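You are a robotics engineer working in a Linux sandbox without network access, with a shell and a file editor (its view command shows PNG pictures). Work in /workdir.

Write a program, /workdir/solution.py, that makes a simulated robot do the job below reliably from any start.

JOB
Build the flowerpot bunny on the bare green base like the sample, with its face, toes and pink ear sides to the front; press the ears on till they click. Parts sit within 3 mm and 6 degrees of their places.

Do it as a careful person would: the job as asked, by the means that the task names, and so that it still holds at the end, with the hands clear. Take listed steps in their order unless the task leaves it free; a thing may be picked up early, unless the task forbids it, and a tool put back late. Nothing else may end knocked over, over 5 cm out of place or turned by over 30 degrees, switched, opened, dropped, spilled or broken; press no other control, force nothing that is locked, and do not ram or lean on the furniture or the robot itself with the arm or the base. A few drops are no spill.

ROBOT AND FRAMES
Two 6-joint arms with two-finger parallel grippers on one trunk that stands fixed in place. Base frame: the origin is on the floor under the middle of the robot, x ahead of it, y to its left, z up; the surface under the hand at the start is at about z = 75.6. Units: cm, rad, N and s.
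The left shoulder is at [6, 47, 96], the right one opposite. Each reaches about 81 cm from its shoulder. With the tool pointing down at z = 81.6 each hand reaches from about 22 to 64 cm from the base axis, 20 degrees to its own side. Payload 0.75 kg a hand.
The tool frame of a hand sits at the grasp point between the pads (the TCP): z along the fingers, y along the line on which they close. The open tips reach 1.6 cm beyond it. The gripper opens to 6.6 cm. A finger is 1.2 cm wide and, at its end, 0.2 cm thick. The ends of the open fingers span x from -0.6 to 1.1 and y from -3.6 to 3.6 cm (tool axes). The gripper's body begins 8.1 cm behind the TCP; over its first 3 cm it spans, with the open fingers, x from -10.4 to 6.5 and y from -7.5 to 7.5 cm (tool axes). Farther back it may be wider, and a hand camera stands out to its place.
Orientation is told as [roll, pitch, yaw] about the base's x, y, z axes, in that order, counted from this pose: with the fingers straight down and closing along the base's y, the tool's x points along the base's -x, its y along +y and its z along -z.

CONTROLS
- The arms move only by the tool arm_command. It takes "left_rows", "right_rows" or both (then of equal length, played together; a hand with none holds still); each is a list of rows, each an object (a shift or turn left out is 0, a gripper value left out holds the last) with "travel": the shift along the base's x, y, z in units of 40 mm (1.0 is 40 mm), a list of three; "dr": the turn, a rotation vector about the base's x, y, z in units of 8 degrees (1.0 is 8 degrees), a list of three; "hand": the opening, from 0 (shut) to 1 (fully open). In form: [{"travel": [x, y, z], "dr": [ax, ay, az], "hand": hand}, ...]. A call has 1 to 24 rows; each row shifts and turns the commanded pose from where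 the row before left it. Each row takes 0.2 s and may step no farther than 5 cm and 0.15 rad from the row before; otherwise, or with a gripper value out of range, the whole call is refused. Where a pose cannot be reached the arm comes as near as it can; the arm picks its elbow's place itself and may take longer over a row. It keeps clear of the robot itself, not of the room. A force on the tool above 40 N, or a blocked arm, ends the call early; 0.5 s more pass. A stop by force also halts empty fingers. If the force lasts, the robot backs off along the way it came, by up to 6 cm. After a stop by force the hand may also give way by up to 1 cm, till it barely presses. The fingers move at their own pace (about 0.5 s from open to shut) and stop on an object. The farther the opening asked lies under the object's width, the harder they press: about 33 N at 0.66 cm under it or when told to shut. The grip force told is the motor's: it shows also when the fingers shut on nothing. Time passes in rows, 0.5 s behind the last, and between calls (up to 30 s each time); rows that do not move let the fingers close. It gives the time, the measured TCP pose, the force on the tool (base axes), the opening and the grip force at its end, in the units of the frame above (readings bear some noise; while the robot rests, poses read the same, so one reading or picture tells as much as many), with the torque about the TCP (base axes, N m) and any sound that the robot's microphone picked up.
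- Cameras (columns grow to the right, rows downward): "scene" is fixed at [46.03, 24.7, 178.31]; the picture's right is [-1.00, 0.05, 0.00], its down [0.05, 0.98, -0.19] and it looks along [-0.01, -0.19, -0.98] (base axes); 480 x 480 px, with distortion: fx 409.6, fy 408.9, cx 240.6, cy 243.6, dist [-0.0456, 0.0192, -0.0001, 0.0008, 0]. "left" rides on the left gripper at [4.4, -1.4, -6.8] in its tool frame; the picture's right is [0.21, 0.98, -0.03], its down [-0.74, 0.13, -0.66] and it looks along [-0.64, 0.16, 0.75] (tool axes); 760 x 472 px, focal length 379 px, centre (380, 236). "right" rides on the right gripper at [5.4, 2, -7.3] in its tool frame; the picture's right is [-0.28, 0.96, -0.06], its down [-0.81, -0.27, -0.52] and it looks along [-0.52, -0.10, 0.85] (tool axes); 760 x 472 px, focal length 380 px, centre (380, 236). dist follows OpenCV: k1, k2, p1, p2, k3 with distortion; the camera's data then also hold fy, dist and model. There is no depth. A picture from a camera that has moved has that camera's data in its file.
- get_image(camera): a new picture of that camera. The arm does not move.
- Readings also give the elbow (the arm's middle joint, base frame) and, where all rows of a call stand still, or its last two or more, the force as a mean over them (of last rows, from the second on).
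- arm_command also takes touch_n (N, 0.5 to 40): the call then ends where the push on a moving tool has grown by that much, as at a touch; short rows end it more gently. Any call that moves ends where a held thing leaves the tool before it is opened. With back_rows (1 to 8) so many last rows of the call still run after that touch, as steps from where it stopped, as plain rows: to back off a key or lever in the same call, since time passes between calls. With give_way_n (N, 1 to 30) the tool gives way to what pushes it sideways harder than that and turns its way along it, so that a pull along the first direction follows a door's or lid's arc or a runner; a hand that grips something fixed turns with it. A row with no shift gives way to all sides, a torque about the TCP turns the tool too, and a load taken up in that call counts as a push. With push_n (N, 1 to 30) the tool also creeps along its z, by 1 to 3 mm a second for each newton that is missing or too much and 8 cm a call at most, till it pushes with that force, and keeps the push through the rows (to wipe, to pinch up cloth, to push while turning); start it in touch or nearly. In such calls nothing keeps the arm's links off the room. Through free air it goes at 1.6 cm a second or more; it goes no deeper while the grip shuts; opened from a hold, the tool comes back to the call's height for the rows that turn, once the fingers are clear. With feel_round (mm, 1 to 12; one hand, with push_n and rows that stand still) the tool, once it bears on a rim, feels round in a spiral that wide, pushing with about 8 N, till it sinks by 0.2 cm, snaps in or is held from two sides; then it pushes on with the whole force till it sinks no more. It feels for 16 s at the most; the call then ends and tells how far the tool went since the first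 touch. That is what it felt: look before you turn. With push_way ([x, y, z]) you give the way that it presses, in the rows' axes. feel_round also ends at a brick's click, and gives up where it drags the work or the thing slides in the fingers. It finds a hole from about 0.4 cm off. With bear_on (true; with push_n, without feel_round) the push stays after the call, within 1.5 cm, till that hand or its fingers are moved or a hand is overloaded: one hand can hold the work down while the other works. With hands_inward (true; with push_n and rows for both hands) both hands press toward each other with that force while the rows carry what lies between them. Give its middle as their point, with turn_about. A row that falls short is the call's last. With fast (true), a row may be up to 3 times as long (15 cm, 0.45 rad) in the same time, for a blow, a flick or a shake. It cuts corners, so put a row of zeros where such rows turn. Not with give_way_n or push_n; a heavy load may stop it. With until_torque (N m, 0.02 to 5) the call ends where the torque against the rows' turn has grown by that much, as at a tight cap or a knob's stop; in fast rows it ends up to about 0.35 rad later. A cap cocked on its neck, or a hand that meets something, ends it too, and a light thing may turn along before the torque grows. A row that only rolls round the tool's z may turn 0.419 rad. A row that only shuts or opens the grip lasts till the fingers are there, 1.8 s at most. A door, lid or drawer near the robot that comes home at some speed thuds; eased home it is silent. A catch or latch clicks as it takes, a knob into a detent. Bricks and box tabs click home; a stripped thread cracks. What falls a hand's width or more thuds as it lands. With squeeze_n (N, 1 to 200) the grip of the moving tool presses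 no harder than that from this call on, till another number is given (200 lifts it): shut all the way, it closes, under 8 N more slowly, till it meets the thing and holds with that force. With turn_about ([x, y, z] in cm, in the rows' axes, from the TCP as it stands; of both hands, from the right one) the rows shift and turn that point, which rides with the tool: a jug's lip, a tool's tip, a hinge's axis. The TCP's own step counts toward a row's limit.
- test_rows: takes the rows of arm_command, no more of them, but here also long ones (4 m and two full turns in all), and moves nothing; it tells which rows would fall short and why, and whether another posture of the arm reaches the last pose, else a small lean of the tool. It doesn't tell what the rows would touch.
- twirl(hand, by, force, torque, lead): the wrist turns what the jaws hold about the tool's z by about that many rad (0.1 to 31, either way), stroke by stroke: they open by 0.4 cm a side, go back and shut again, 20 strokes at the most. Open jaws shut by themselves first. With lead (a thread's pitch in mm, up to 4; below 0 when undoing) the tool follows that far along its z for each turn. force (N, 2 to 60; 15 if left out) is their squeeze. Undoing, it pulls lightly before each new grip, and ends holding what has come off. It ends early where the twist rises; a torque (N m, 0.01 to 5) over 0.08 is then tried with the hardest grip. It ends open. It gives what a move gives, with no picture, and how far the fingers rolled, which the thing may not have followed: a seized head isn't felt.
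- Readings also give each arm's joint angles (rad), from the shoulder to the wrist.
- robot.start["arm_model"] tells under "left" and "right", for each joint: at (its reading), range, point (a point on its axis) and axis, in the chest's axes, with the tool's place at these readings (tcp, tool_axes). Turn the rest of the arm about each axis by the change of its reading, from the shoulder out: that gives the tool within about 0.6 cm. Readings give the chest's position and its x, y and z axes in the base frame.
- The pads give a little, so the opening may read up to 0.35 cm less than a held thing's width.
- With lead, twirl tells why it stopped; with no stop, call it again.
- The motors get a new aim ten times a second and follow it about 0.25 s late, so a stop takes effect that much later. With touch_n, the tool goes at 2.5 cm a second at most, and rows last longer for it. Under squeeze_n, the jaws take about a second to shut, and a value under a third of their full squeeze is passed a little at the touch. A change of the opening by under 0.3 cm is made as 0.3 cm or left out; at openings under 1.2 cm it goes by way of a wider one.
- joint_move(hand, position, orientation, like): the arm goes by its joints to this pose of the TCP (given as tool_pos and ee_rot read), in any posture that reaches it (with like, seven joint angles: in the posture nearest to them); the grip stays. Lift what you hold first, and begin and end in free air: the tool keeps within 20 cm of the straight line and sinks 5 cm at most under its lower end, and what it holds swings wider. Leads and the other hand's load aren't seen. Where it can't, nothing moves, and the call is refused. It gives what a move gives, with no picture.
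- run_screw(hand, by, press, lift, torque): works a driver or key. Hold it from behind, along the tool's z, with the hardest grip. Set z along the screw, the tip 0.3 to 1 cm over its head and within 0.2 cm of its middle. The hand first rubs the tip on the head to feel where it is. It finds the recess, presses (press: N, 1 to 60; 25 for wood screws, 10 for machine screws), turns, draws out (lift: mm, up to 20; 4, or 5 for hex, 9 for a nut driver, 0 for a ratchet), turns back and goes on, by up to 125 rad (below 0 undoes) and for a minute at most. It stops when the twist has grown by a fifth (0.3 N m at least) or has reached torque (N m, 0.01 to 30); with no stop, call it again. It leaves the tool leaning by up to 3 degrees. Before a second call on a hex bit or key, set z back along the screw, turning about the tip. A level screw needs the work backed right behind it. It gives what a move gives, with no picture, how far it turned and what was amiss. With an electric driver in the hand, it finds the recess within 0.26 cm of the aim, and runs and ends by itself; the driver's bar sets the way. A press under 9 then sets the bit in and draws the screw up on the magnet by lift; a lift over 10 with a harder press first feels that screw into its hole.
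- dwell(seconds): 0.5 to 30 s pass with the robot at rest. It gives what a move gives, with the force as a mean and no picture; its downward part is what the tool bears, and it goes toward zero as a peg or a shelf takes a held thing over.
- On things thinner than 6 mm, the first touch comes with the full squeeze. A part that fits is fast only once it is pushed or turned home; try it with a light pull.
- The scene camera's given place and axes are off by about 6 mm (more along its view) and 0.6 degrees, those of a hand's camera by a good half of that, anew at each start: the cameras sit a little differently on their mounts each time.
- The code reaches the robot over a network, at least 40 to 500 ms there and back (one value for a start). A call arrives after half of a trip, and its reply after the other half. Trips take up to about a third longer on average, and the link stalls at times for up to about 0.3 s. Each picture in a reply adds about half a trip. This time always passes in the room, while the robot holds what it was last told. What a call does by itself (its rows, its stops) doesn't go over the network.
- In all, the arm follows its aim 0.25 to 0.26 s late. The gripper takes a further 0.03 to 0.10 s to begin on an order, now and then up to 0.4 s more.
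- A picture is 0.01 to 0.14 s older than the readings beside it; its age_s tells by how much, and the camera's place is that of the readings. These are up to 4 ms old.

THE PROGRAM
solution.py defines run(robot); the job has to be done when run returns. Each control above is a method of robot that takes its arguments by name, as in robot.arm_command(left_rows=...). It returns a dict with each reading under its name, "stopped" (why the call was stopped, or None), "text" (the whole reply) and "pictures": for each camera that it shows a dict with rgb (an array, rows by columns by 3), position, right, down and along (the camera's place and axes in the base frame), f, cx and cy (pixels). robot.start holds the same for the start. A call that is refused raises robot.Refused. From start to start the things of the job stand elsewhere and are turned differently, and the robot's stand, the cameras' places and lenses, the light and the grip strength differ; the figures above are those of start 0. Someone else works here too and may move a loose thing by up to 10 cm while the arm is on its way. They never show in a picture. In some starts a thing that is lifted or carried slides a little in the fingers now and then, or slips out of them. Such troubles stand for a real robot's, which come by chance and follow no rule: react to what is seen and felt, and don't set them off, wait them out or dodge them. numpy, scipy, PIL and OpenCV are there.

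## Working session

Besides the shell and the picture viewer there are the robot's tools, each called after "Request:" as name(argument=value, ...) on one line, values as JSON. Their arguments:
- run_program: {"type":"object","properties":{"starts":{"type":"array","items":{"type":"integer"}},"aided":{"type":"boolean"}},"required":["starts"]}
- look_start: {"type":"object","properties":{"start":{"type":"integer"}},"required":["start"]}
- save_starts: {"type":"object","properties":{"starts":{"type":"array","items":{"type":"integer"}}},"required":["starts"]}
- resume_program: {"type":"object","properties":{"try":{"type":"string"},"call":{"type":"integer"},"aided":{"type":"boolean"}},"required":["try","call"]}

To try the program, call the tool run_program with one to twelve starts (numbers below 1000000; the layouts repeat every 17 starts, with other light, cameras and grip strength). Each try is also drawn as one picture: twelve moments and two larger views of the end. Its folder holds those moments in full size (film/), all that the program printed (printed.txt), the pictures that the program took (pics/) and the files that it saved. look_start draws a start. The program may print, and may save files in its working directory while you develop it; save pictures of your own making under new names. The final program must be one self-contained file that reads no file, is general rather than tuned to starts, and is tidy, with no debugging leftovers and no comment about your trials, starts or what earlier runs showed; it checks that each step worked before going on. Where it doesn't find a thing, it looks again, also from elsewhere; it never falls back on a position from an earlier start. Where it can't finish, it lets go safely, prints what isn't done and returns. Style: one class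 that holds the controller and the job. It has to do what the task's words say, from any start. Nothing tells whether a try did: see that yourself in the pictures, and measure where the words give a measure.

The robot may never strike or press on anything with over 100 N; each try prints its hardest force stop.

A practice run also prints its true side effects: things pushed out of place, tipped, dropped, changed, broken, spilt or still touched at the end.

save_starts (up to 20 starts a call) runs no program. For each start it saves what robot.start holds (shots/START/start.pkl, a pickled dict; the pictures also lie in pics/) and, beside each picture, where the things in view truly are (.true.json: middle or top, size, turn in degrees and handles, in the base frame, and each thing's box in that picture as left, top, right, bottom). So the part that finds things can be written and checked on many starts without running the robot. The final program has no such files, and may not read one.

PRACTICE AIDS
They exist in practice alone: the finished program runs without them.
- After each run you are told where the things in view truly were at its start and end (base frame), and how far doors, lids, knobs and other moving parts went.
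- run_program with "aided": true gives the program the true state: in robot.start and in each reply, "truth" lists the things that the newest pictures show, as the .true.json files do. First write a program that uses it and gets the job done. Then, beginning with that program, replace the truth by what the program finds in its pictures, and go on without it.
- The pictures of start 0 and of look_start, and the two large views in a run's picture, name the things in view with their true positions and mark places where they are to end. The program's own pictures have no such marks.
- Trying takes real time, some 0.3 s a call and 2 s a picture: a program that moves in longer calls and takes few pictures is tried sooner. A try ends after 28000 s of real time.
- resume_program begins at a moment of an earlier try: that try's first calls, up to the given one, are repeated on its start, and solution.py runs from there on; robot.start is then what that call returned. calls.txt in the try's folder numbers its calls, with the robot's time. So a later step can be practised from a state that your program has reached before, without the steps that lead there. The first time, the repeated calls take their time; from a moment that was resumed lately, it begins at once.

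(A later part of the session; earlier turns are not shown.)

View /workdir/v/a.png

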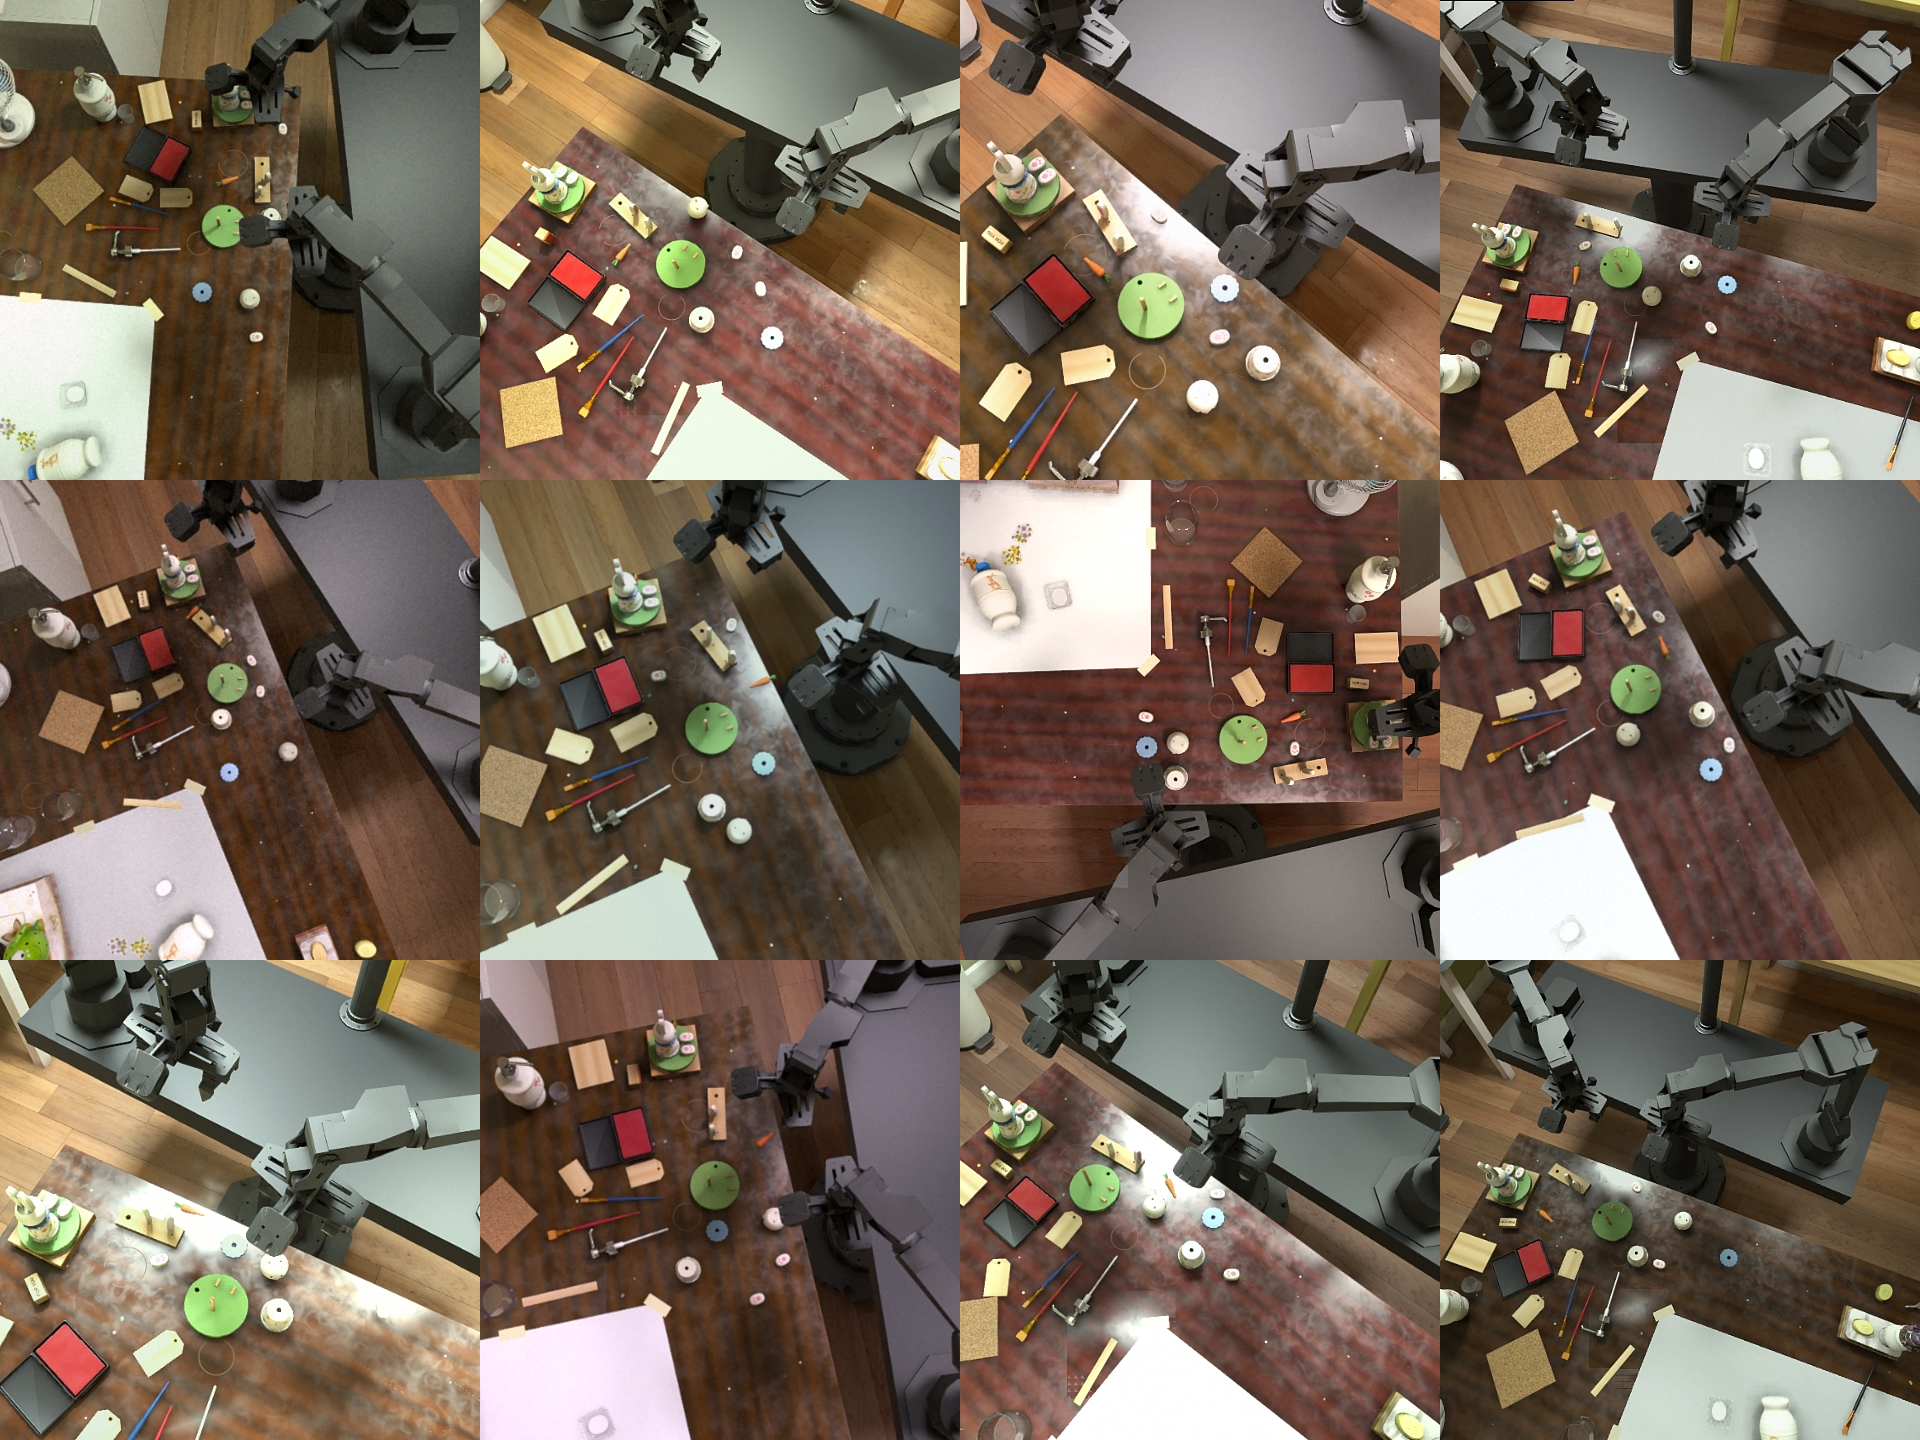

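View /workdir/v/b.png

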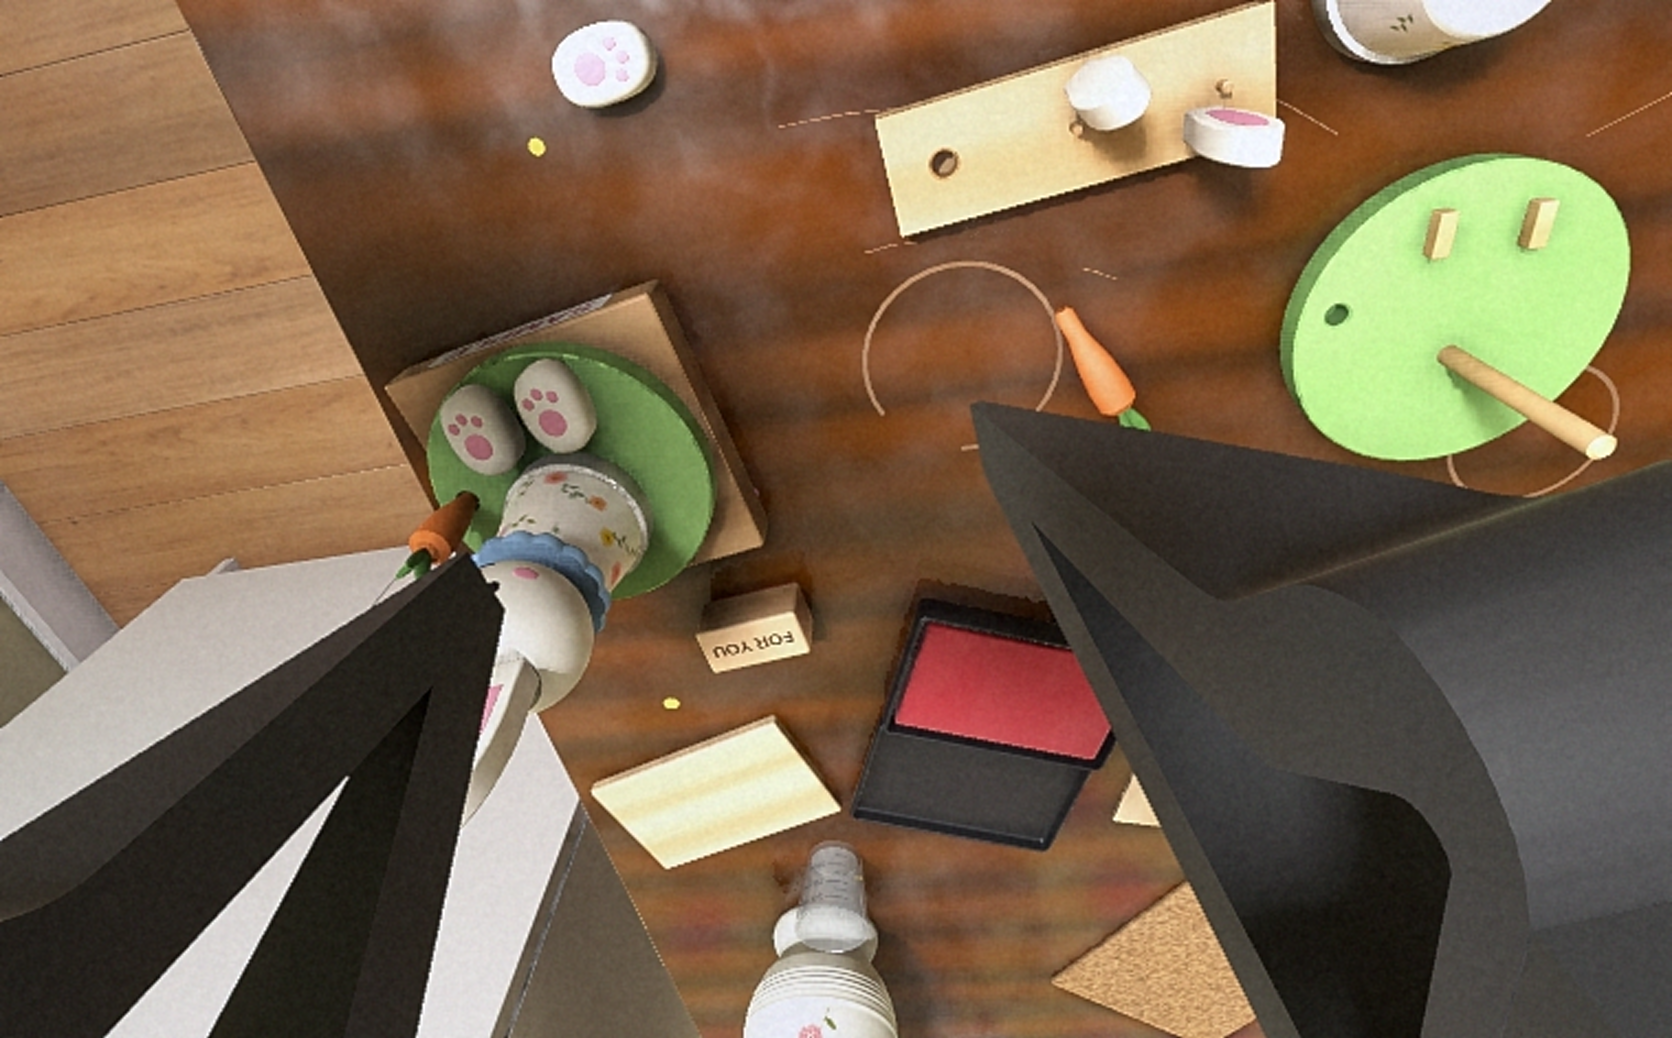

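```bash
cd /workdir && tail -n +118 /tmp/all.txt | cut -d, -f1-3,5,8 | tr '\n' '|' | sed 's/---/\n---/g' | sed "s/'//g; s/blue pleated //g; s/drying peg //g; s/flowered clay //g; s/green plaster //g; s/ flowerpot bunny//g; s/bunny //g; s/ ornament//g"; python3 -c "
import pickle
for i in range(17):
    s=pickle.load(open(f'shots/{i}/start.pkl','rb'))
    print(i,s['left_tool_pos'],s['left_ee_rot'],s['right_tool_pos'],s['right_ee_rot'],s['pictures']['scene']['position'],s['pictures']['scene']['f'],s['pictures']['left']['f'],s['pictures']['right']['f'])
"
```

```text
--- 9|ruff, 48.8, 5.9, 4.7, 179.0|holder, 45.7, -20.1, 12.0, -95.0|pot, 55.9, 13.6, 5.4, 95.0|base, 48.0, -4.0, 10.7, -89.0|sample, 53.7, -36.0, 11.1, -90.0|ear, 46.4, -19.8, 1.7, -36.0|ear, 47.2, -15.5, 1.7, -71.0|head, 36.2, 5.1, 4.8, 71.0|paw, 35.6, 14.0, 2.2, 114.0|paw, 42.1, 21.5, 2.2, 105.0|carrot, 36.4, -12.7, 1.5, 122.0|[ink pad, rubber stamp, small paintbrush|
--- 10|ruff, 33.9, 12.0, 5.1, 27.0|holder, 34.2, -15.3, 12.9, -86.0|pot, 43.9, 13.2, 5.7, 16.0|base, 44.1, -14.0, 11.4, -174.0|sample, 43.4, -38.3, 11.9, -91.0|ear, 33.1, -9.7, 1.8, -175.0|ear, 35.2, -16.1, 1.8, -114.0|head, 40.0, 0.1, 5.1, -129.0|paw, 28.8, 9.5, 2.4, -143.0|paw, 42.2, 22.6, 2.4, 39.0|carrot, 33.4, -0.5, 1.6, -29.0|[ink pad, rubber stamp, soap pump|
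--- 11|ruff, 45.8, 36.5, 5.1, 178.0|holder, 44.5, -15.8, 12.9, -96.0|pot, 56.3, 13.3, 5.8, -63.0|base, 50.4, 2.0, 11.5, -87.0|sample, 53.8, -29.4, 11.9, -82.0|ear, 45.3, -14.6, 1.8, -157.0|ear, 46.2, -11.5, 1.8, -64.0|head, 41.9, 20.5, 5.2, 87.0|paw, 38.3, 3.4, 2.4, -25.0|paw, 55.8, 19.7, 2.4, -173.0|carrot, 57.3, -16.7, 1.6, -13.0|[ink pad, rubber stamp, gift tag]|
--- 12|ruff, 43.4, 20.1, 4.9, -138.0|holder, 45.5, -9.5, 12.5, -48.0|pot, 38.2, 38.7, 5.6, 26.0|base, 51.0, 12.2, 11.0, 89.0|sample, 56.0, -22.0, 11.5, -81.0|ear, 42.5, -6.1, 1.8, -97.0|ear, 45.8, -8.0, 1.8, 122.0|head, 53.0, 23.6, 5.0, 24.0|paw, 49.9, 31.8, 2.3, -90.0|paw, 57.0, -5.2, 2.3, -3.0|carrot, 45.1, -20.5, 1.5, 15.0|[ink pad, rubber stamp, gift tag]|
--- 13|ruff, 48.1, -22.3, 5.2, -47.0|holder, 49.5, -8.2, 13.2, -74.0|pot, 51.5, 24.4, 5.9, -104.0|base, 54.8, 4.8, 11.7, -62.0|sample, 62.8, -23.2, 12.2, -85.0|ear, 47.4, -4.6, 1.9, 93.0|ear, 48.7, -10.3, 1.9, 6.0|head, 44.8, 20.9, 5.3, -10.0|paw, 44.3, 9.6, 2.4, 38.0|paw, 48.4, 32.3, 2.4, -126.0|carrot, 57.3, -10.2, 1.6, -163.0|[rubber stamp]|
--- 14|ruff, 55.9, 24.4, 4.9, -106.0|holder, 44.1, -20.5, 12.6, -131.0|pot, 58.1, 11.1, 5.6, 179.0|base, 46.6, -1.6, 11.1, -90.0|sample, 43.1, -34.2, 11.6, -96.0|ear, 43.6, -22.1, 1.8, 26.0|ear, 46.3, -16.9, 1.8, 122.0|head, 39.8, 14.6, 5.0, -16.0|paw, 35.0, -3.4, 2.3, -23.0|paw, 48.7, 11.2, 2.3, -106.0|carrot, 33.9, -21.8, 1.5, -168.0|[ink pad, rubber stamp, gift tag]|
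--- 15|ruff, 47.6, 16.3, 5.0, 36.0|holder, 42.4, -12.6, 12.8, -110.0|pot, 53.3, 23.7, 5.7, 58.0|base, 46.4, 3.3, 11.3, -72.0|sample, 55.1, -24.5, 11.8, -82.0|ear, 42.4, -12.6, 1.8, -175.0|ear, 43.2, -9.9, 1.8, 21.0|head, 39.7, 24.5, 5.1, -164.0|paw, 40.4, 37.7, 2.4, 29.0|paw, 56.1, -1.5, 2.4, 156.0|carrot, 56.5, -13.6, 1.6, 61.0|[ink pad, rubber stamp, soap pump|
--- 16|ruff, 44.0, -8.7, 4.9, 85.0|holder, 34.5, -4.0, 12.4, -109.0|pot, 36.9, 37.3, 5.5, -13.0|base, 46.2, 12.0, 11.0, -86.0|sample, 39.7, -21.1, 11.4, -96.0|ear, 35.8, -4.3, 1.8, 54.0|ear, 35.9, -0.5, 1.8, -88.0|head, 46.0, 24.3, 4.9, 180.0|paw, 32.1, 4.2, 2.3, -118.0|paw, 32.2, 8.9, 2.3, -126.0|carrot, 46.2, 1.0, 1.5, 49.0|[ink pad, rubber stamp, small paintbrush, gift tag]|0 [33.65, 10.73, 102.2] [0.019, 0.016, -0.005] [37.48, -18.12, 99.4] [-0.014, 0.018, 0.005] [ 46.03  24.7  178.31] 409.6 379.3 380.4
1 [35.7, 21.8, 103.54] [0.014, 0.017, -0.002] [26.81, -10.79, 107.34] [-0.016, 0.009, 0.005] [ 68.43  23.44 180.78] 464.3 371.0 409.5
2 [32.65, 13.63, 103.4] [0.017, 0.016, -0.001] [30.36, -18.14, 108.32] [-0.018, 0.014, 0.005] [ 59.77  18.49 171.85] 565.3 375.9 329.6
3 [36.85, 19.66, 100.95] [0.014, 0.017, -0.003] [27.21, -9.56, 107.14] [-0.019, 0.01, 0.007] [ 72.68  16.2  179.65] 391.2 326.7 381.4
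4 [34.11, 9.17, 99.56] [0.019, 0.014, -0.003] [38.62, -28.24, 108.42] [-0.012, 0.018, 0.004] [ 58.51  13.22 180.69] 381.5 380.3 343.3
5 [34.73, 6.08, 101.31] [0.019, 0.014, -0.005] [36.2, -20.85, 102.86] [-0.014, 0.016, 0.005] [ 65.28  16.82 174.15] 492.2 351.6 387.7
6 [34.12, 9.24, 102.6] [0.019, 0.014, -0.003] [43.38, -34.55, 104.38] [-0.009, 0.019, 0.002] [ 49.63   4.07 180.68] 438.5 369.5 337.7
7 [33.62, 11.01, 103.87] [0.018, 0.014, -0.002] [30.59, -17.79, 106.64] [-0.016, 0.012, 0.004] [ 59.97  16.47 179.9 ] 477.0 334.1 395.7
8 [33.35, 11.71, 100.19] [0.018, 0.014, -0.003] [26.75, -11.09, 107.13] [-0.019, 0.012, 0.004] [ 64.22  18.01 169.67] 540.7 371.9 394.5
9 [27.08, 10.22, 105.71] [0.018, 0.014, -0.006] [32.6, -13.41, 99.8] [-0.016, 0.014, 0.004] [ 47.99  27.31 213.23] 637.3 349.3 327.6
10 [32.97, 12.83, 104.44] [0.017, 0.014, -0.002] [30.13, -18.52, 108.81] [-0.018, 0.014, 0.005] [ 64.95  28.5  178.31] 476.9 339.1 369.3
11 [32.39, 14.09, 103.62] [0.018, 0.016, -0.003] [33.46, -11.02, 99.33] [-0.019, 0.014, 0.007] [ 69.67  31.97 181.08] 380.4 370.9 376.3
12 [32.09, 14.78, 100.7] [0.019, 0.014, -0.005] [32.77, -12.99, 100.63] [-0.017, 0.014, 0.005] [ 54.2   42.01 172.58] 478.8 403.2 337.6
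13 [27.6, 8.89, 106.51] [0.019, 0.01, -0.002] [37.08, -19.12, 101.28] [-0.014, 0.019, 0.003] [ 45.53  38.16 184.06] 420.8 335.4 391.6
14 [33.63, 10.73, 99.08] [0.018, 0.016, -0.003] [31.73, -15.52, 101.57] [-0.014, 0.012, 0.005] [ 71.18  28.58 177.16] 530.8 355.4 354.0
15 [33.4, 11.31, 100.98] [0.017, 0.016, -0.007] [32.0, -15.06, 101.1] [-0.016, 0.014, 0.002] [ 65.78  30.4  170.88] 552.1 393.9 333.2
16 [32.51, 14.02, 100.68] [0.018, 0.014, -0.002] [26.23, -12.28, 109.35] [-0.019, 0.01, 0.003] [ 64.98  23.85 169.14] 563.5 392.8 413.7
```

Request:
look_start(start=8)

```text
time: 0.0
left_tool_pos: [33.35, 11.71, 100.19]
left_ee_rot: [0.018, 0.014, -0.003]
left_contact_force: [-1.2, 0.6, 0.1]
left_torque: [-0.02, -0.01, -0.01]
left_grip_width: 6.59
left_finger_force: 0.1
left_joint angles: [0.911, 0.325, 0.0, 1.325, 0.0, 1.515, 0.906]
left_elbow: [15.31, 34.99, 122.5]
right_tool_pos: [26.75, -11.09, 107.13]
right_ee_rot: [-0.019, 0.012, 0.004]
right_contact_force: [0.2, 0.6, 0.6]
right_torque: [-0.01, 0.06, -0.01]
right_grip_width: 6.59
right_finger_force: 0.0
right_joint angles: [1.047, 0.211, 0.0, 1.26, 0.002, 1.695, 1.042]
right_elbow: [12.01, -36.5, 124.09]
chest position: [0.01, 0.01, 96.0]
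chest axes: [[1.0, -0.0002, 0.0], [0.0002, 1.0, 0.0], [0.0, 0.0, 1.0]]
pictures: runs/002_start8/pics/000_scene.png, runs/002_start8/pics/000_right.png, runs/002_start8/pics/000_left.png
```

```bash
cd /workdir && python3 -c "
import cv2, numpy as np
ims=[cv2.imread(f'shots/{i}/pics/000_{c}.png') for i,c in [(8,'left'),(8,'right'),(10,'left'),(10,'right'),(16,'left'),(16,'right')]]
cv2.imwrite('v/a.png', np.vstack([np.hstack(ims[r*2:r*2+2]) for r in range(3)]))
"
```

```text
(no output)
```

View /workdir/v/a.png

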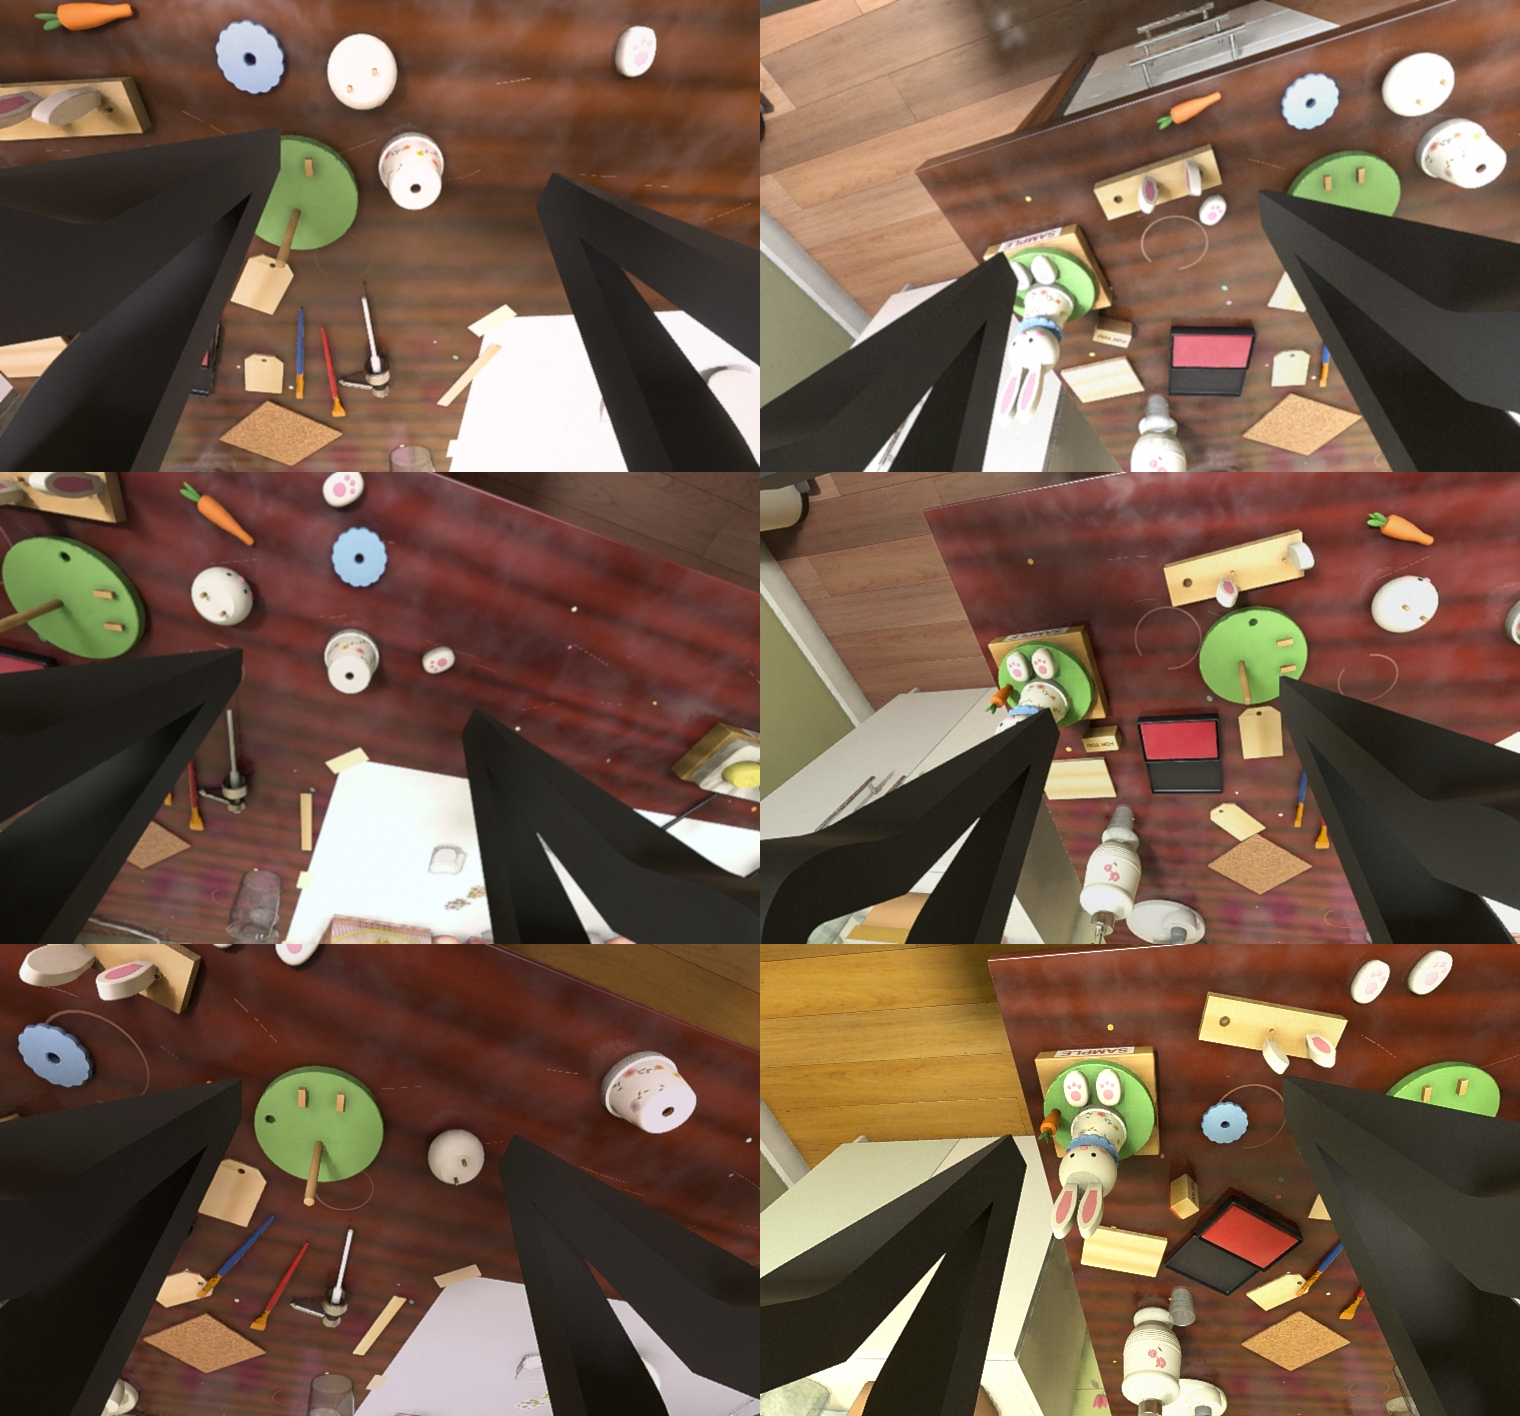

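```bash
cd /workdir && cat > solution.py <<'EOF'
import numpy as np, pickle, time, os, sys
from scipy.spatial.transform import Rotation as Rot
def run(robot):
    print([m for m in dir(robot) if not m.startswith('_')])
    def show(tag,r,h='left'):
        print(tag,r['time'],r[h+'_tool_pos'],r[h+'_ee_rot'],r[h+'_contact_force'],r[h+'_joint angles'],r[h+'_grip_width'],r['stopped'],list(r['pictures']))
    show('start',robot.start)
    t=time.time()
    r=robot.arm_command(left_rows=[{}]); print(time.time()-t); print(r['text']); print({k:v for k,v in r.items() if k not in('pictures','text','truth')})
    def mv(d,n=1,z=0):
        r=robot.arm_command(left_rows=[{'travel':[x/4/n for x in d]}]*n+[{}]*z); show(str(d),r); return r
    mv([0,0,0]); mv([5,10,0],5); mv([0,0,0]); mv([0,0,-10],5); mv([0,0,0]);
    for ax in range(3):
        for s in (1,-1):
            for i in range(8):
                d=[0,0,0]; d[ax]=0.1*s
                mv(d)
    t=time.time()
    r=robot.get_image(camera='left'); print(time.time()-t); print(r['text']); print({k:v for k,v in r.items() if k not in('pictures','text','truth')})
    print({k:v for k,v in r['pictures']['left'].items() if k!='rgb'})
    r=robot.test_rows(left_rows=[{'travel':[10,0,0]}]); print(r)
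    r=robot.test_rows(left_rows=[{'dr':[0,0,25]}]); print(r)
    r=robot.dwell(seconds=1); print(r['text'])
    r=robot.joint_move(hand='left',position=[40,20,92],orientation=[0,0,0]); show('jm',r); print(r['text'])
    mv([0,0,0])
    r=robot.arm_command(left_rows=[{'hand':0}]); show('shut',r)
    r=robot.get_image(camera='left')
    t=time.time(); a=np.random.rand(1000,1000); a@a; print('cpu',time.time()-t,os.cpu_count(),sys.version)
EOF
```

```text
(no output)
```

Request:
run_program(starts=[0], aided=true)

```text
start 0: the program ran to its end; ended at 71 s after 62 calls; force stops 0; side effects: none; picture: runs/003_start0/film.png
truly, at the start (base frame, cm): green plaster base middle [48.6, 1.1, 80.1], turned -101.0 degrees; wooden bunny paw middle [42.0, 29.0, 76.3], turned 95.0 degrees; wooden bunny paw middle [31.8, -24.7, 76.3], turned -180.0 degrees; flowered clay pot middle [36.8, -0.1, 78.0], turned -89.0 degrees; blue pleated ruff middle [54.7, 17.4, 76.0], turned 77.0 degrees; wooden bunny head middle [43.1, 19.7, 77.8], turned -172.0 degrees; wooden carrot ornament middle [47.2, -11.0, 76.2], turned 110.0 degrees; wooden bunny ear middle [39.2, -6.8, 79.8], turned -100.0 degrees; wooden bunny ear middle [37.0, -10.1, 79.8], turned 121.0 degrees; sample flowerpot bunny middle [44.6, -31.5, 84.9], turned -89.0 degrees; drying peg holder middle [38.1, -10.7, 76.6], turned -92.0 degrees; rubber stamp middle [54.5, -27.9, 76.9], turned -90.0 degrees; ink pad middle [61.9, -17.4, 76.4], turned -120.0 degrees; wooden gift tag middle [60.6, -7.3, 75.7], turned -2.0 degrees; ink pad lid middle [68.5, -21.2, 75.9], turned to 180.0 degrees (shut 0.0, open 180.0); wooden plaque middle [65.8, -34.6, 75.9], turned -79.0 degrees
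truly, at the end (base frame, cm): green plaster base middle [48.6, 1.1, 80.1], turned -101.0 degrees; wooden bunny paw middle [42.0, 29.0, 76.3], turned 95.0 degrees; wooden bunny paw middle [31.8, -24.7, 76.3], turned -180.0 degrees; flowered clay pot middle [36.8, -0.1, 78.0], turned -89.0 degrees; blue pleated ruff middle [54.7, 17.4, 76.0], turned 77.0 degrees; wooden bunny head middle [43.1, 19.7, 77.8], turned -172.0 degrees; wooden carrot ornament middle [47.2, -11.0, 76.2], turned 110.0 degrees; wooden bunny ear middle [39.2, -6.8, 79.8], turned -100.0 degrees; wooden bunny ear middle [37.0, -10.1, 79.8], turned 121.0 degrees; sample flowerpot bunny middle [44.6, -31.5, 84.9], turned -89.0 degrees; drying peg holder middle [38.1, -10.7, 76.6], turned -92.0 degrees; rubber stamp middle [54.5, -27.9, 76.9], turned -90.0 degrees; ink pad middle [61.9, -17.4, 76.4], turned -120.0 degrees; wooden gift tag middle [60.6, -7.3, 75.7], turned -2.0 degrees; soap pump middle [66.7, 6.5, 77.1], turned 85.0 degrees; ink pad lid middle [68.5, -21.2, 75.9], turned to 180.0 degrees (shut 0.0, open 180.0)
truly, parts that move: ink pad lid turns from 0 (shut) to 180 (open) degrees: 180 at the start, 180 to 180 on the way, 180 at the end
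], 'size': [11.4, 7.5, 1.7], 'yaw': -120.0, 'tilt': 0, 'foot_top_z': [75.6, 77.2]}, {'name': 'wooden gift tag', 'centre': [60.6, -7.3, 75.7], 'size': [8.3, 5.2, 0.3], 'yaw': -2.0, 'tilt': 0, 'foot_top_z': [75.6, 75.9]}, {'name': 'ink pad lid', 'centre': [68.5, -21.2, 75.9], 'handles': [[71.6, -23.0, 76.2]], 'moves': 'turns', 'axis': [0.5, 0.87, 0.0], 'pivot': [65.2, -19.3, 76.9], 'now': 180.0, 'shut_open': [0.0, 180.0]}, {'name': 'soap pump', 'centre': [66.7, 6.5, 77.1], 'size': [3.3, 3.3, 14.0], 'yaw': 85.0, 'tilt': 89, 'foot_top_z': [74.9, 79.2]}], 'pictures': {}}
time: 66.3
left_tool_pos: [38.54, 20.93, 92.57]
left_ee_rot: [0.014, 0.016, -0.005]
left_contact_force: [-0.7, 0.3, 0.5]
left_mean force: [0.26, 0.22, 0.45]
left_torque: [-0.01, 0.06, -0.01]
left_grip_width: 6.6
left_finger_force: 0.1
left_joint angles: [0.675, 0.281, 0.0, 1.651, 0.0, 1.23, 0.67]
left_elbow: [17.0, 38.18, 123.19]
right_tool_pos: [37.49, -18.11, 99.4]
right_ee_rot: [-0.014, 0.018, 0.005]
right_contact_force: [1.8, 1.9, 1.8]
right_mean force: [1.86, 1.7, 1.07]
right_torque: [-0.04, 0.03, 0.04]
right_grip_width: 6.6
right_finger_force: 0.3
right_joint angles: [0.742, 0.258, 0.0, 1.449, 0.002, 1.456, 0.735]
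right_elbow: [15.92, -37.91, 123.5]
chest position: [-0.01, 0.01, 96.0]
chest axes: [[1.0, 0.0, 0.0], [0.0, 1.0, 0.0], [0.0, 0.0, 1.0]]
jm 67.5 [39.39, 20.29, 91.25] [0.018, 0.021, -0.005] [-6.6, 4.1, -1.0] [0.675, 0.335, 0.0, 1.618, 0.0, 1.216, 0.67] 6.6 None []
time: 67.5
left_tool_pos: [39.39, 20.29, 91.25]
left_ee_rot: [0.018, 0.021, -0.005]
left_contact_force: [-6.6, 4.1, -1.0]
left_torque: [0.05, 0.1, 0.06]
left_grip_width: 6.6
left_finger_force: 0.0
left_joint angles: [0.675, 0.335, 0.0, 1.618, 0.0, 1.216, 0.67]
left_elbow: [18.1, 37.29, 122.4]
right_tool_pos: [37.49, -18.11, 99.4]
right_ee_rot: [-0.014, 0.018, 0.005]
right_contact_force: [2.4, 1.6, 1.3]
right_torque: [-0.02, 0.05, 0.0]
right_grip_width: 6.6
right_finger_force: 0.1
right_joint angles: [0.742, 0.258, 0.0, 1.449, 0.002, 1.456, 0.735]
right_elbow: [15.92, -37.91, 123.5]
chest position: [-0.01, 0.01, 96.0]
chest axes: [[1.0, 0.0, 0.0], [0.0, 1.0, 0.0], [0.0, 0.0, 1.0]]
[0, 0, 0] 68.7 [39.41, 20.27, 91.24] [0.018, 0.021, -0.005] [-5.9, 4.4, -1.0] [0.675, 0.335, 0.0, 1.618, 0.0, 1.216, 0.67] 6.6 None []
shut 70.2 [39.39, 20.18, 91.23] [0.014, 0.023, -0.005] [-5.2, 4.5, -0.4] [0.675, 0.337, 0.0, 1.616, 0.003, 1.216, 0.668] 0.0 None []
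cpu 0.035288333892822266 2 3.13.15 (main, Aug  5 2026, 12:25:43) [GCC 15.3.0]
```

```bash
cd /workdir && ls runs/003_start0 runs/003_start0/*/ ; cut -c1-420 runs/003_start0/printed.txt | grep -v '^right_\|^chest\|^left_' | head -72; head -5 runs/003_start0/calls.txt
```

```text
runs/003_start0:
calls.txt
film
film.png
pics
printed.txt
solution.py

runs/003_start0/film/:
00_0s.png
01_5s.png
02_11s.png
03_22s.png
04_28s.png
05_33s.png
06_39s.png
07_45s.png
08_50s.png
09_62s.png
10_68s.png
11_71s.png

runs/003_start0/pics/:
000_left.json
000_left.png
000_right.json
000_right.png
000_scene.json
000_scene.png
066_left.json
066_left.png
074_left.json
074_left.png
['Refused', 'start']
start 0.0 [33.65, 10.73, 102.2] [0.019, 0.016, -0.005] [-0.3, 0.1, -0.4] [0.92, 0.36, 0.0, 1.206, 0.0, 1.602, 0.913] 6.6 None ['scene', 'right', 'left']
0.5762186050415039
time: 0.9
left joints allow a turn about the tool's z of: [3.84, -2.094]
{'stopped': None, 'time': 0.9, 'left_tool_pos': [33.65, 10.74, 102.2], 'left_ee_rot': [0.021, 0.016, -0.005], 'left_contact_force': [-1.0, 2.0, -1.2], 'left_mean force': [-0.91, 1.69, -0.92], 'left_torque': [-0.09, 0.04, 0.0], 'left_grip_width': 6.6, 'left_finger_force': 0.0, 'left_joint angles': [0.92, 0.36, 0.0, 1.206, 0.0, 1.604, 0.913], 'left_elbow': [15.81, 34.2, 122.01], 'right_tool_pos': [37.49, -18.11, 99.41]
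[0, 0, 0] 2.1 [33.65, 10.74, 102.2] [0.021, 0.016, -0.005] [-0.2, 1.9, -0.8] [0.92, 0.36, 0.0, 1.206, 0.0, 1.604, 0.913] 6.6 None []
[5, 10, 0] 4.0 [38.78, 20.53, 102.13] [0.021, 0.024, 0.0] [7.2, -5.4, 2.4] [0.679, 0.236, 0.0, 1.391, 0.0, 1.546, 0.677] 6.6 None []
[0, 0, 0] 5.2 [38.77, 20.53, 102.11] [0.021, 0.024, -0.002] [6.3, -6.1, 2.8] [0.679, 0.236, 0.0, 1.391, 0.0, 1.546, 0.677] 6.6 None []
[0, 0, -10] 7.1 [38.66, 20.69, 93.1] [0.007, 0.007, 0.0] [0.1, -1.5, 2.3] [0.679, 0.276, 0.0, 1.641, 0.0, 1.236, 0.677] 6.6 None []
[0, 0, 0] 8.2 [38.65, 20.69, 93.06] [0.007, 0.007, 0.0] [1.9, -1.2, 2.9] [0.679, 0.276, 0.0, 1.641, 0.0, 1.234, 0.677] 6.6 None []
[0.1, 0, 0] 9.4 [38.69, 20.69, 92.95] [0.007, 0.007, -0.002] [0.7, -0.9, 1.8] [0.679, 0.279, 0.0, 1.641, 0.0, 1.232, 0.677] 6.6 None []
[0.1, 0, 0] 10.5 [38.66, 20.71, 92.81] [0.009, 0.011, -0.002] [-1.3, 0.1, 1.3] [0.679, 0.283, 0.0, 1.641, 0.0, 1.232, 0.675] 6.6 None []
[0.1, 0, 0] 11.7 [38.66, 20.7, 92.71] [0.01, 0.012, -0.003] [-2.4, 0.9, 1.1] [0.679, 0.284, 0.0, 1.641, 0.0, 1.232, 0.674] 6.6 None []
[0.1, 0, 0] 12.8 [38.7, 20.72, 92.61] [0.012, 0.014, -0.003] [-3.6, 2.9, 0.3] [0.677, 0.288, 0.0, 1.641, 0.0, 1.232, 0.672] 6.6 None []
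[0.1, 0, 0] 13.9 [38.7, 20.72, 92.6] [0.012, 0.014, -0.003] [-3.3, 2.1, 1.2] [0.677, 0.288, 0.0, 1.641, 0.0, 1.232, 0.672] 6.6 None []
[0.1, 0, 0] 15.1 [38.7, 20.8, 92.48] [0.014, 0.018, -0.003] [-5.7, 4.3, -0.6] [0.675, 0.29, 0.0, 1.641, 0.0, 1.232, 0.67] 6.6 None []
[0.1, 0, 0] 16.2 [38.78, 20.82, 92.47] [0.016, 0.018, -0.005] [-6.1, 4.3, -1.2] [0.674, 0.293, 0.0, 1.639, 0.0, 1.236, 0.668] 6.6 None []
[0.1, 0, 0] 17.3 [38.87, 20.85, 92.47] [0.016, 0.018, -0.005] [-6.5, 3.9, -0.1] [0.672, 0.295, 0.0, 1.635, 0.0, 1.236, 0.667] 6.6 None []
[-0.1, 0, 0] 18.5 [38.88, 20.85, 92.46] [0.016, 0.018, -0.005] [-5.8, 2.4, -0.1] [0.672, 0.295, 0.0, 1.635, 0.0, 1.236, 0.667] 6.6 None []
[-0.1, 0, 0] 19.6 [38.89, 20.84, 92.46] [0.014, 0.018, -0.005] [-2.4, 1.5, 0.3] [0.672, 0.295, 0.0, 1.635, 0.0, 1.236, 0.667] 6.6 None []
[-0.1, 0, 0] 20.8 [38.91, 20.83, 92.46] [0.014, 0.016, -0.005] [-1.2, 0.6, 0.3] [0.672, 0.295, 0.0, 1.635, 0.0, 1.234, 0.667] 6.6 None []
[-0.1, 0, 0] 21.9 [38.92, 20.82, 92.46] [0.014, 0.016, -0.005] [0.1, -1.2, 0.5] [0.672, 0.295, 0.0, 1.635, 0.0, 1.234, 0.667] 6.6 None []
[-0.1, 0, 0] 23.0 [38.92, 20.82, 92.42] [0.014, 0.016, -0.005] [3.9, -1.7, 1.2] [0.672, 0.295, 0.0, 1.637, 0.0, 1.23, 0.667] 6.6 None []
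[-0.1, 0, 0] 24.1 [38.84, 20.88, 92.32] [0.016, 0.018, -0.005] [5.4, -2.6, 1.2] [0.672, 0.295, 0.0, 1.641, 0.0, 1.23, 0.667] 6.6 None []
[-0.1, 0, 0] 25.3 [38.8, 20.91, 92.28] [0.016, 0.019, -0.005] [4.9, -3.5, 0.1] [0.672, 0.295, 0.0, 1.642, 0.0, 1.23, 0.667] 6.6 None []
[-0.1, 0, 0] 26.4 [38.76, 20.95, 92.23] [0.017, 0.019, -0.005] [5.1, -4.0, 0.9] [0.672, 0.295, 0.0, 1.644, 0.0, 1.229, 0.667] 6.6 None []
[0, 0.1, 0] 27.6 [38.61, 20.99, 91.99] [0.019, 0.023, -0.005] [6.4, -4.3, -0.9] [0.674, 0.295, 0.0, 1.653, 0.0, 1.225, 0.668] 6.6 None []
[0, 0.1, 0] 28.7 [38.61, 20.99, 91.99] [0.019, 0.023, -0.005] [5.7, -4.1, -1.1] [0.674, 0.295, 0.0, 1.653, 0.0, 1.225, 0.668] 6.6 None []
[0, 0.1, 0] 29.9 [38.54, 21.06, 91.88] [0.021, 0.024, -0.005] [6.5, -5.5, -0.5] [0.674, 0.293, 0.0, 1.658, 0.0, 1.223, 0.668] 6.6 None []
[0, 0.1, 0] 31.0 [38.51, 21.08, 91.88] [0.021, 0.024, -0.005] [6.4, -5.1, -0.4] [0.674, 0.291, 0.0, 1.66, 0.0, 1.222, 0.668] 6.6 None []
[0, 0.1, 0] 32.1 [38.5, 21.09, 91.87] [0.021, 0.024, -0.005] [5.7, -5.2, -0.8] [0.674, 0.291, 0.0, 1.662, 0.0, 1.222, 0.668] 6.6 None []
[0, 0.1, 0] 33.2 [38.39, 21.2, 92.01] [0.019, 0.023, -0.005] [5.8, -5.4, 0.0] [0.674, 0.286, 0.0, 1.665, 0.0, 1.222, 0.667] 6.6 None []
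[0, 0.1, 0] 34.3 [38.39, 21.21, 92.01] [0.019, 0.023, -0.005] [4.7, -5.6, -1.6] [0.674, 0.286, 0.0, 1.665, 0.0, 1.222, 0.667] 6.6 None []
[0, 0.1, 0] 35.5 [38.4, 21.42, 92.04] [0.019, 0.024, -0.005] [5.8, -5.8, 0.1] [0.668, 0.281, 0.0, 1.67, 0.0, 1.222, 0.663] 6.6 None []
[0, -0.1, 0] 36.6 [38.4, 21.42, 92.04] [0.019, 0.024, -0.005] [4.4, -4.2, -1.0] [0.668, 0.281, 0.0, 1.67, 0.0, 1.222, 0.663] 6.6 None []
[0, -0.1, 0] 37.8 [38.4, 21.42, 92.04] [0.019, 0.024, -0.005] [3.7, -3.9, -2.0] [0.668, 0.281, 0.0, 1.67, 0.0, 1.222, 0.663] 6.6 None []
[0, -0.1, 0] 38.9 [38.4, 21.42, 92.04] [0.019, 0.024, -0.005] [1.8, -2.2, -1.9] [0.668, 0.281, 0.0, 1.67, 0.0, 1.222, 0.663] 6.6 None []
[0, -0.1, 0] 40.0 [38.39, 21.43, 92.04] [0.021, 0.024, -0.005] [0.9, 0.2, -2.3] [0.668, 0.281, 0.0, 1.67, 0.0, 1.222, 0.663] 6.6 None []
[0, -0.1, 0] 41.1 [38.36, 21.42, 92.04] [0.021, 0.024, -0.005] [-0.4, 0.7, -2.0] [0.67, 0.281, 0.0, 1.67, 0.0, 1.222, 0.663] 6.6 None []
[0, -0.1, 0] 42.3 [38.36, 21.41, 92.04] [0.021, 0.024, -0.005] [-0.1, 0.7, -1.1] [0.67, 0.281, 0.0, 1.67, 0.0, 1.222, 0.663] 6.6 None []
[0, -0.1, 0] 43.4 [38.31, 21.27, 92.07] [0.021, 0.024, -0.005] [-2.7, 3.1, -1.5] [0.672, 0.281, 0.0, 1.67, 0.0, 1.222, 0.667] 6.6 None []
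[0, -0.1, 0] 44.6 [38.29, 21.19, 92.16] [0.019, 0.023, -0.005] [-3.2, 3.9, -2.3] [0.674, 0.281, 0.0, 1.667, 0.0, 1.223, 0.668] 6.6 None []
[0, 0, 0.1] 45.7 [38.34, 21.13, 92.27] [0.019, 0.023, -0.005] [-4.0, 4.0, -2.7] [0.675, 0.281, 0.0, 1.662, 0.0, 1.227, 0.67] 6.6 None []
[0, 0, 0.1] 46.9 [38.34, 21.11, 92.34] [0.019, 0.023, -0.005] [-4.2, 3.6, -3.1] [0.675, 0.281, 0.0, 1.658, 0.0, 1.232, 0.67] 6.6 None []
[0, 0, 0.1] 48.0 [38.33, 21.12, 92.34] [0.019, 0.023, -0.005] [-1.3, 1.5, -1.3] [0.675, 0.281, 0.0, 1.658, 0.0, 1.232, 0.67] 6.6 None []
[0, 0, 0.1] 49.1 [38.28, 21.16, 92.36] [0.021, 0.026, -0.005] [-4.0, 2.8, -2.6] [0.675, 0.281, 0.0, 1.658, 0.0, 1.236, 0.67] 6.6 None []
[0, 0, 0.1] 50.3 [38.32, 21.11, 92.44] [0.021, 0.026, -0.005] [-3.7, 2.2, -2.9] [0.675, 0.281, 0.0, 1.655, 0.0, 1.239, 0.67] 6.6 None []
[0, 0, 0.1] 51.4 [38.29, 21.14, 92.44] [0.023, 0.028, -0.005] [-2.6, 1.7, -2.0] [0.675, 0.281, 0.0, 1.655, 0.0, 1.241, 0.67] 6.6 None []
[0, 0, 0.1] 52.5 [38.28, 21.17, 92.52] [0.025, 0.028, -0.005] [-2.6, 2.1, -2.5] [0.675, 0.281, 0.0, 1.653, 0.0, 1.244, 0.67] 6.6 None []
[0, 0, 0.1] 53.7 [38.27, 21.18, 92.54] [0.025, 0.03, -0.005] [-1.2, 2.4, -3.0] [0.675, 0.281, 0.0, 1.653, 0.0, 1.246, 0.67] 6.6 None []
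[0, 0, -0.1] 54.9 [38.27, 21.18, 92.54] [0.025, 0.03, -0.005] [-1.5, 2.6, -3.1] [0.675, 0.281, 0.0, 1.653, 0.0, 1.246, 0.67] 6.6 None []
[0, 0, -0.1] 56.0 [38.32, 21.14, 92.57] [0.023, 0.028, -0.005] [-2.6, 3.0, -1.9] [0.675, 0.281, 0.0, 1.651, 0.0, 1.246, 0.67] 6.6 None []
[0, 0, -0.1] 57.1 [38.36, 21.11, 92.57] [0.021, 0.026, -0.005] [-0.2, 1.3, -1.4] [0.675, 0.281, 0.0, 1.651, 0.0, 1.243, 0.67] 6.6 None []
[0, 0, -0.1] 58.2 [38.37, 21.09, 92.57] [0.021, 0.025, -0.005] [-1.2, 0.2, -1.7] [0.675, 0.281, 0.0, 1.651, 0.0, 1.243, 0.67] 6.6 None []
[0, 0, -0.1] 59.4 [38.41, 21.06, 92.57] [0.019, 0.023, -0.005] [-1.5, 1.1, -1.6] [0.675, 0.281, 0.0, 1.651, 0.0, 1.239, 0.67] 6.6 None []
[0, 0, -0.1] 60.5 [38.46, 21.02, 92.56] [0.018, 0.021, -0.005] [0.0, -0.1, -1.0] [0.675, 0.281, 0.0, 1.651, 0.0, 1.236, 0.67] 6.6 None []
[0, 0, -0.1] 61.8 [38.5, 20.97, 92.57] [0.016, 0.018, -0.005] [0.4, -1.1, -0.5] [0.675, 0.281, 0.0, 1.651, 0.0, 1.234, 0.67] 6.6 None []
[0, 0, -0.1] 62.9 [38.54, 20.93, 92.57] [0.014, 0.016, -0.005] [1.0, 0.4, 0.9] [0.675, 0.281, 0.0, 1.651, 0.0, 1.23, 0.67] 6.6 None []
1.0160574913024902
taken
{'stopped': None, 'taken': ''}
{'position': array([34.28, 19.64, 99.44]), 'right': array([-0.2008,  0.9784,  0.0486]), 'down': array([0.7508, 0.1218, 0.6492]), 'along': array([ 0.6292,  0.1668, -0.7591]), 'f': 379.3, 'cx': 380.0, 'cy': 236.0, 'age_s': 0.033}
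{'stopped': None, 'text': 'left hand would fall short: row 1 (row 1: the arm is stretched; short by 20.9 cm and 0.0 rad; no clear posture reaches the last pose from here)', 'left hand would fall short': 'row 1 (row 1: the arm is stretched; short by 20.9 cm and 0.0 rad; no clear posture reaches the last pose from here)', 'truth': [{'name': 'green plaster base', 'centre': [48.6, 1.1, 80.1], 'size': [10.9, 10.9, 9.2], '
{'stopped': None, 'text': 'left hand would fall short: row 1 (row 1: joint 6 at its end (1 is at the shoulder); short by 0.1 cm and 1.082 rad; another posture of the arm reaches the last pose)', 'left hand would fall short': 'row 1 (row 1: joint 6 at its end (1 is at the shoulder); short by 0.1 cm and 1.082 rad; another posture of the arm reaches the last pose)', 'truth': [{'name': 'green plaster base', 'centre': [48
time: 66.3
jm 67.5 [39.39, 20.29, 91.25] [0.018, 0.021, -0.005] [-6.6, 4.1, -1.0] [0.675, 0.335, 0.0, 1.618, 0.0, 1.216, 0.67] 6.6 None []
time: 67.5
[0, 0, 0] 68.7 [39.41, 20.27, 91.24] [0.018, 0.021, -0.005] [-5.9, 4.4, -1.0] [0.675, 0.335, 0.0, 1.618, 0.0, 1.216, 0.67] 6.6 None []
shut 70.2 [39.39, 20.18, 91.23] [0.014, 0.023, -0.005] [-5.2, 4.5, -0.4] [0.675, 0.337, 0.0, 1.616, 0.003, 1.216, 0.668] 0.0 None []
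cpu 0.035288333892822266 2 3.13.15 (main, Aug  5 2026, 12:25:43) [GCC 15.3.0]
1 0.9 s arm_command
2 2.1 s arm_command
3 4.0 s arm_command
4 5.2 s arm_command
5 7.1 s arm_command
```

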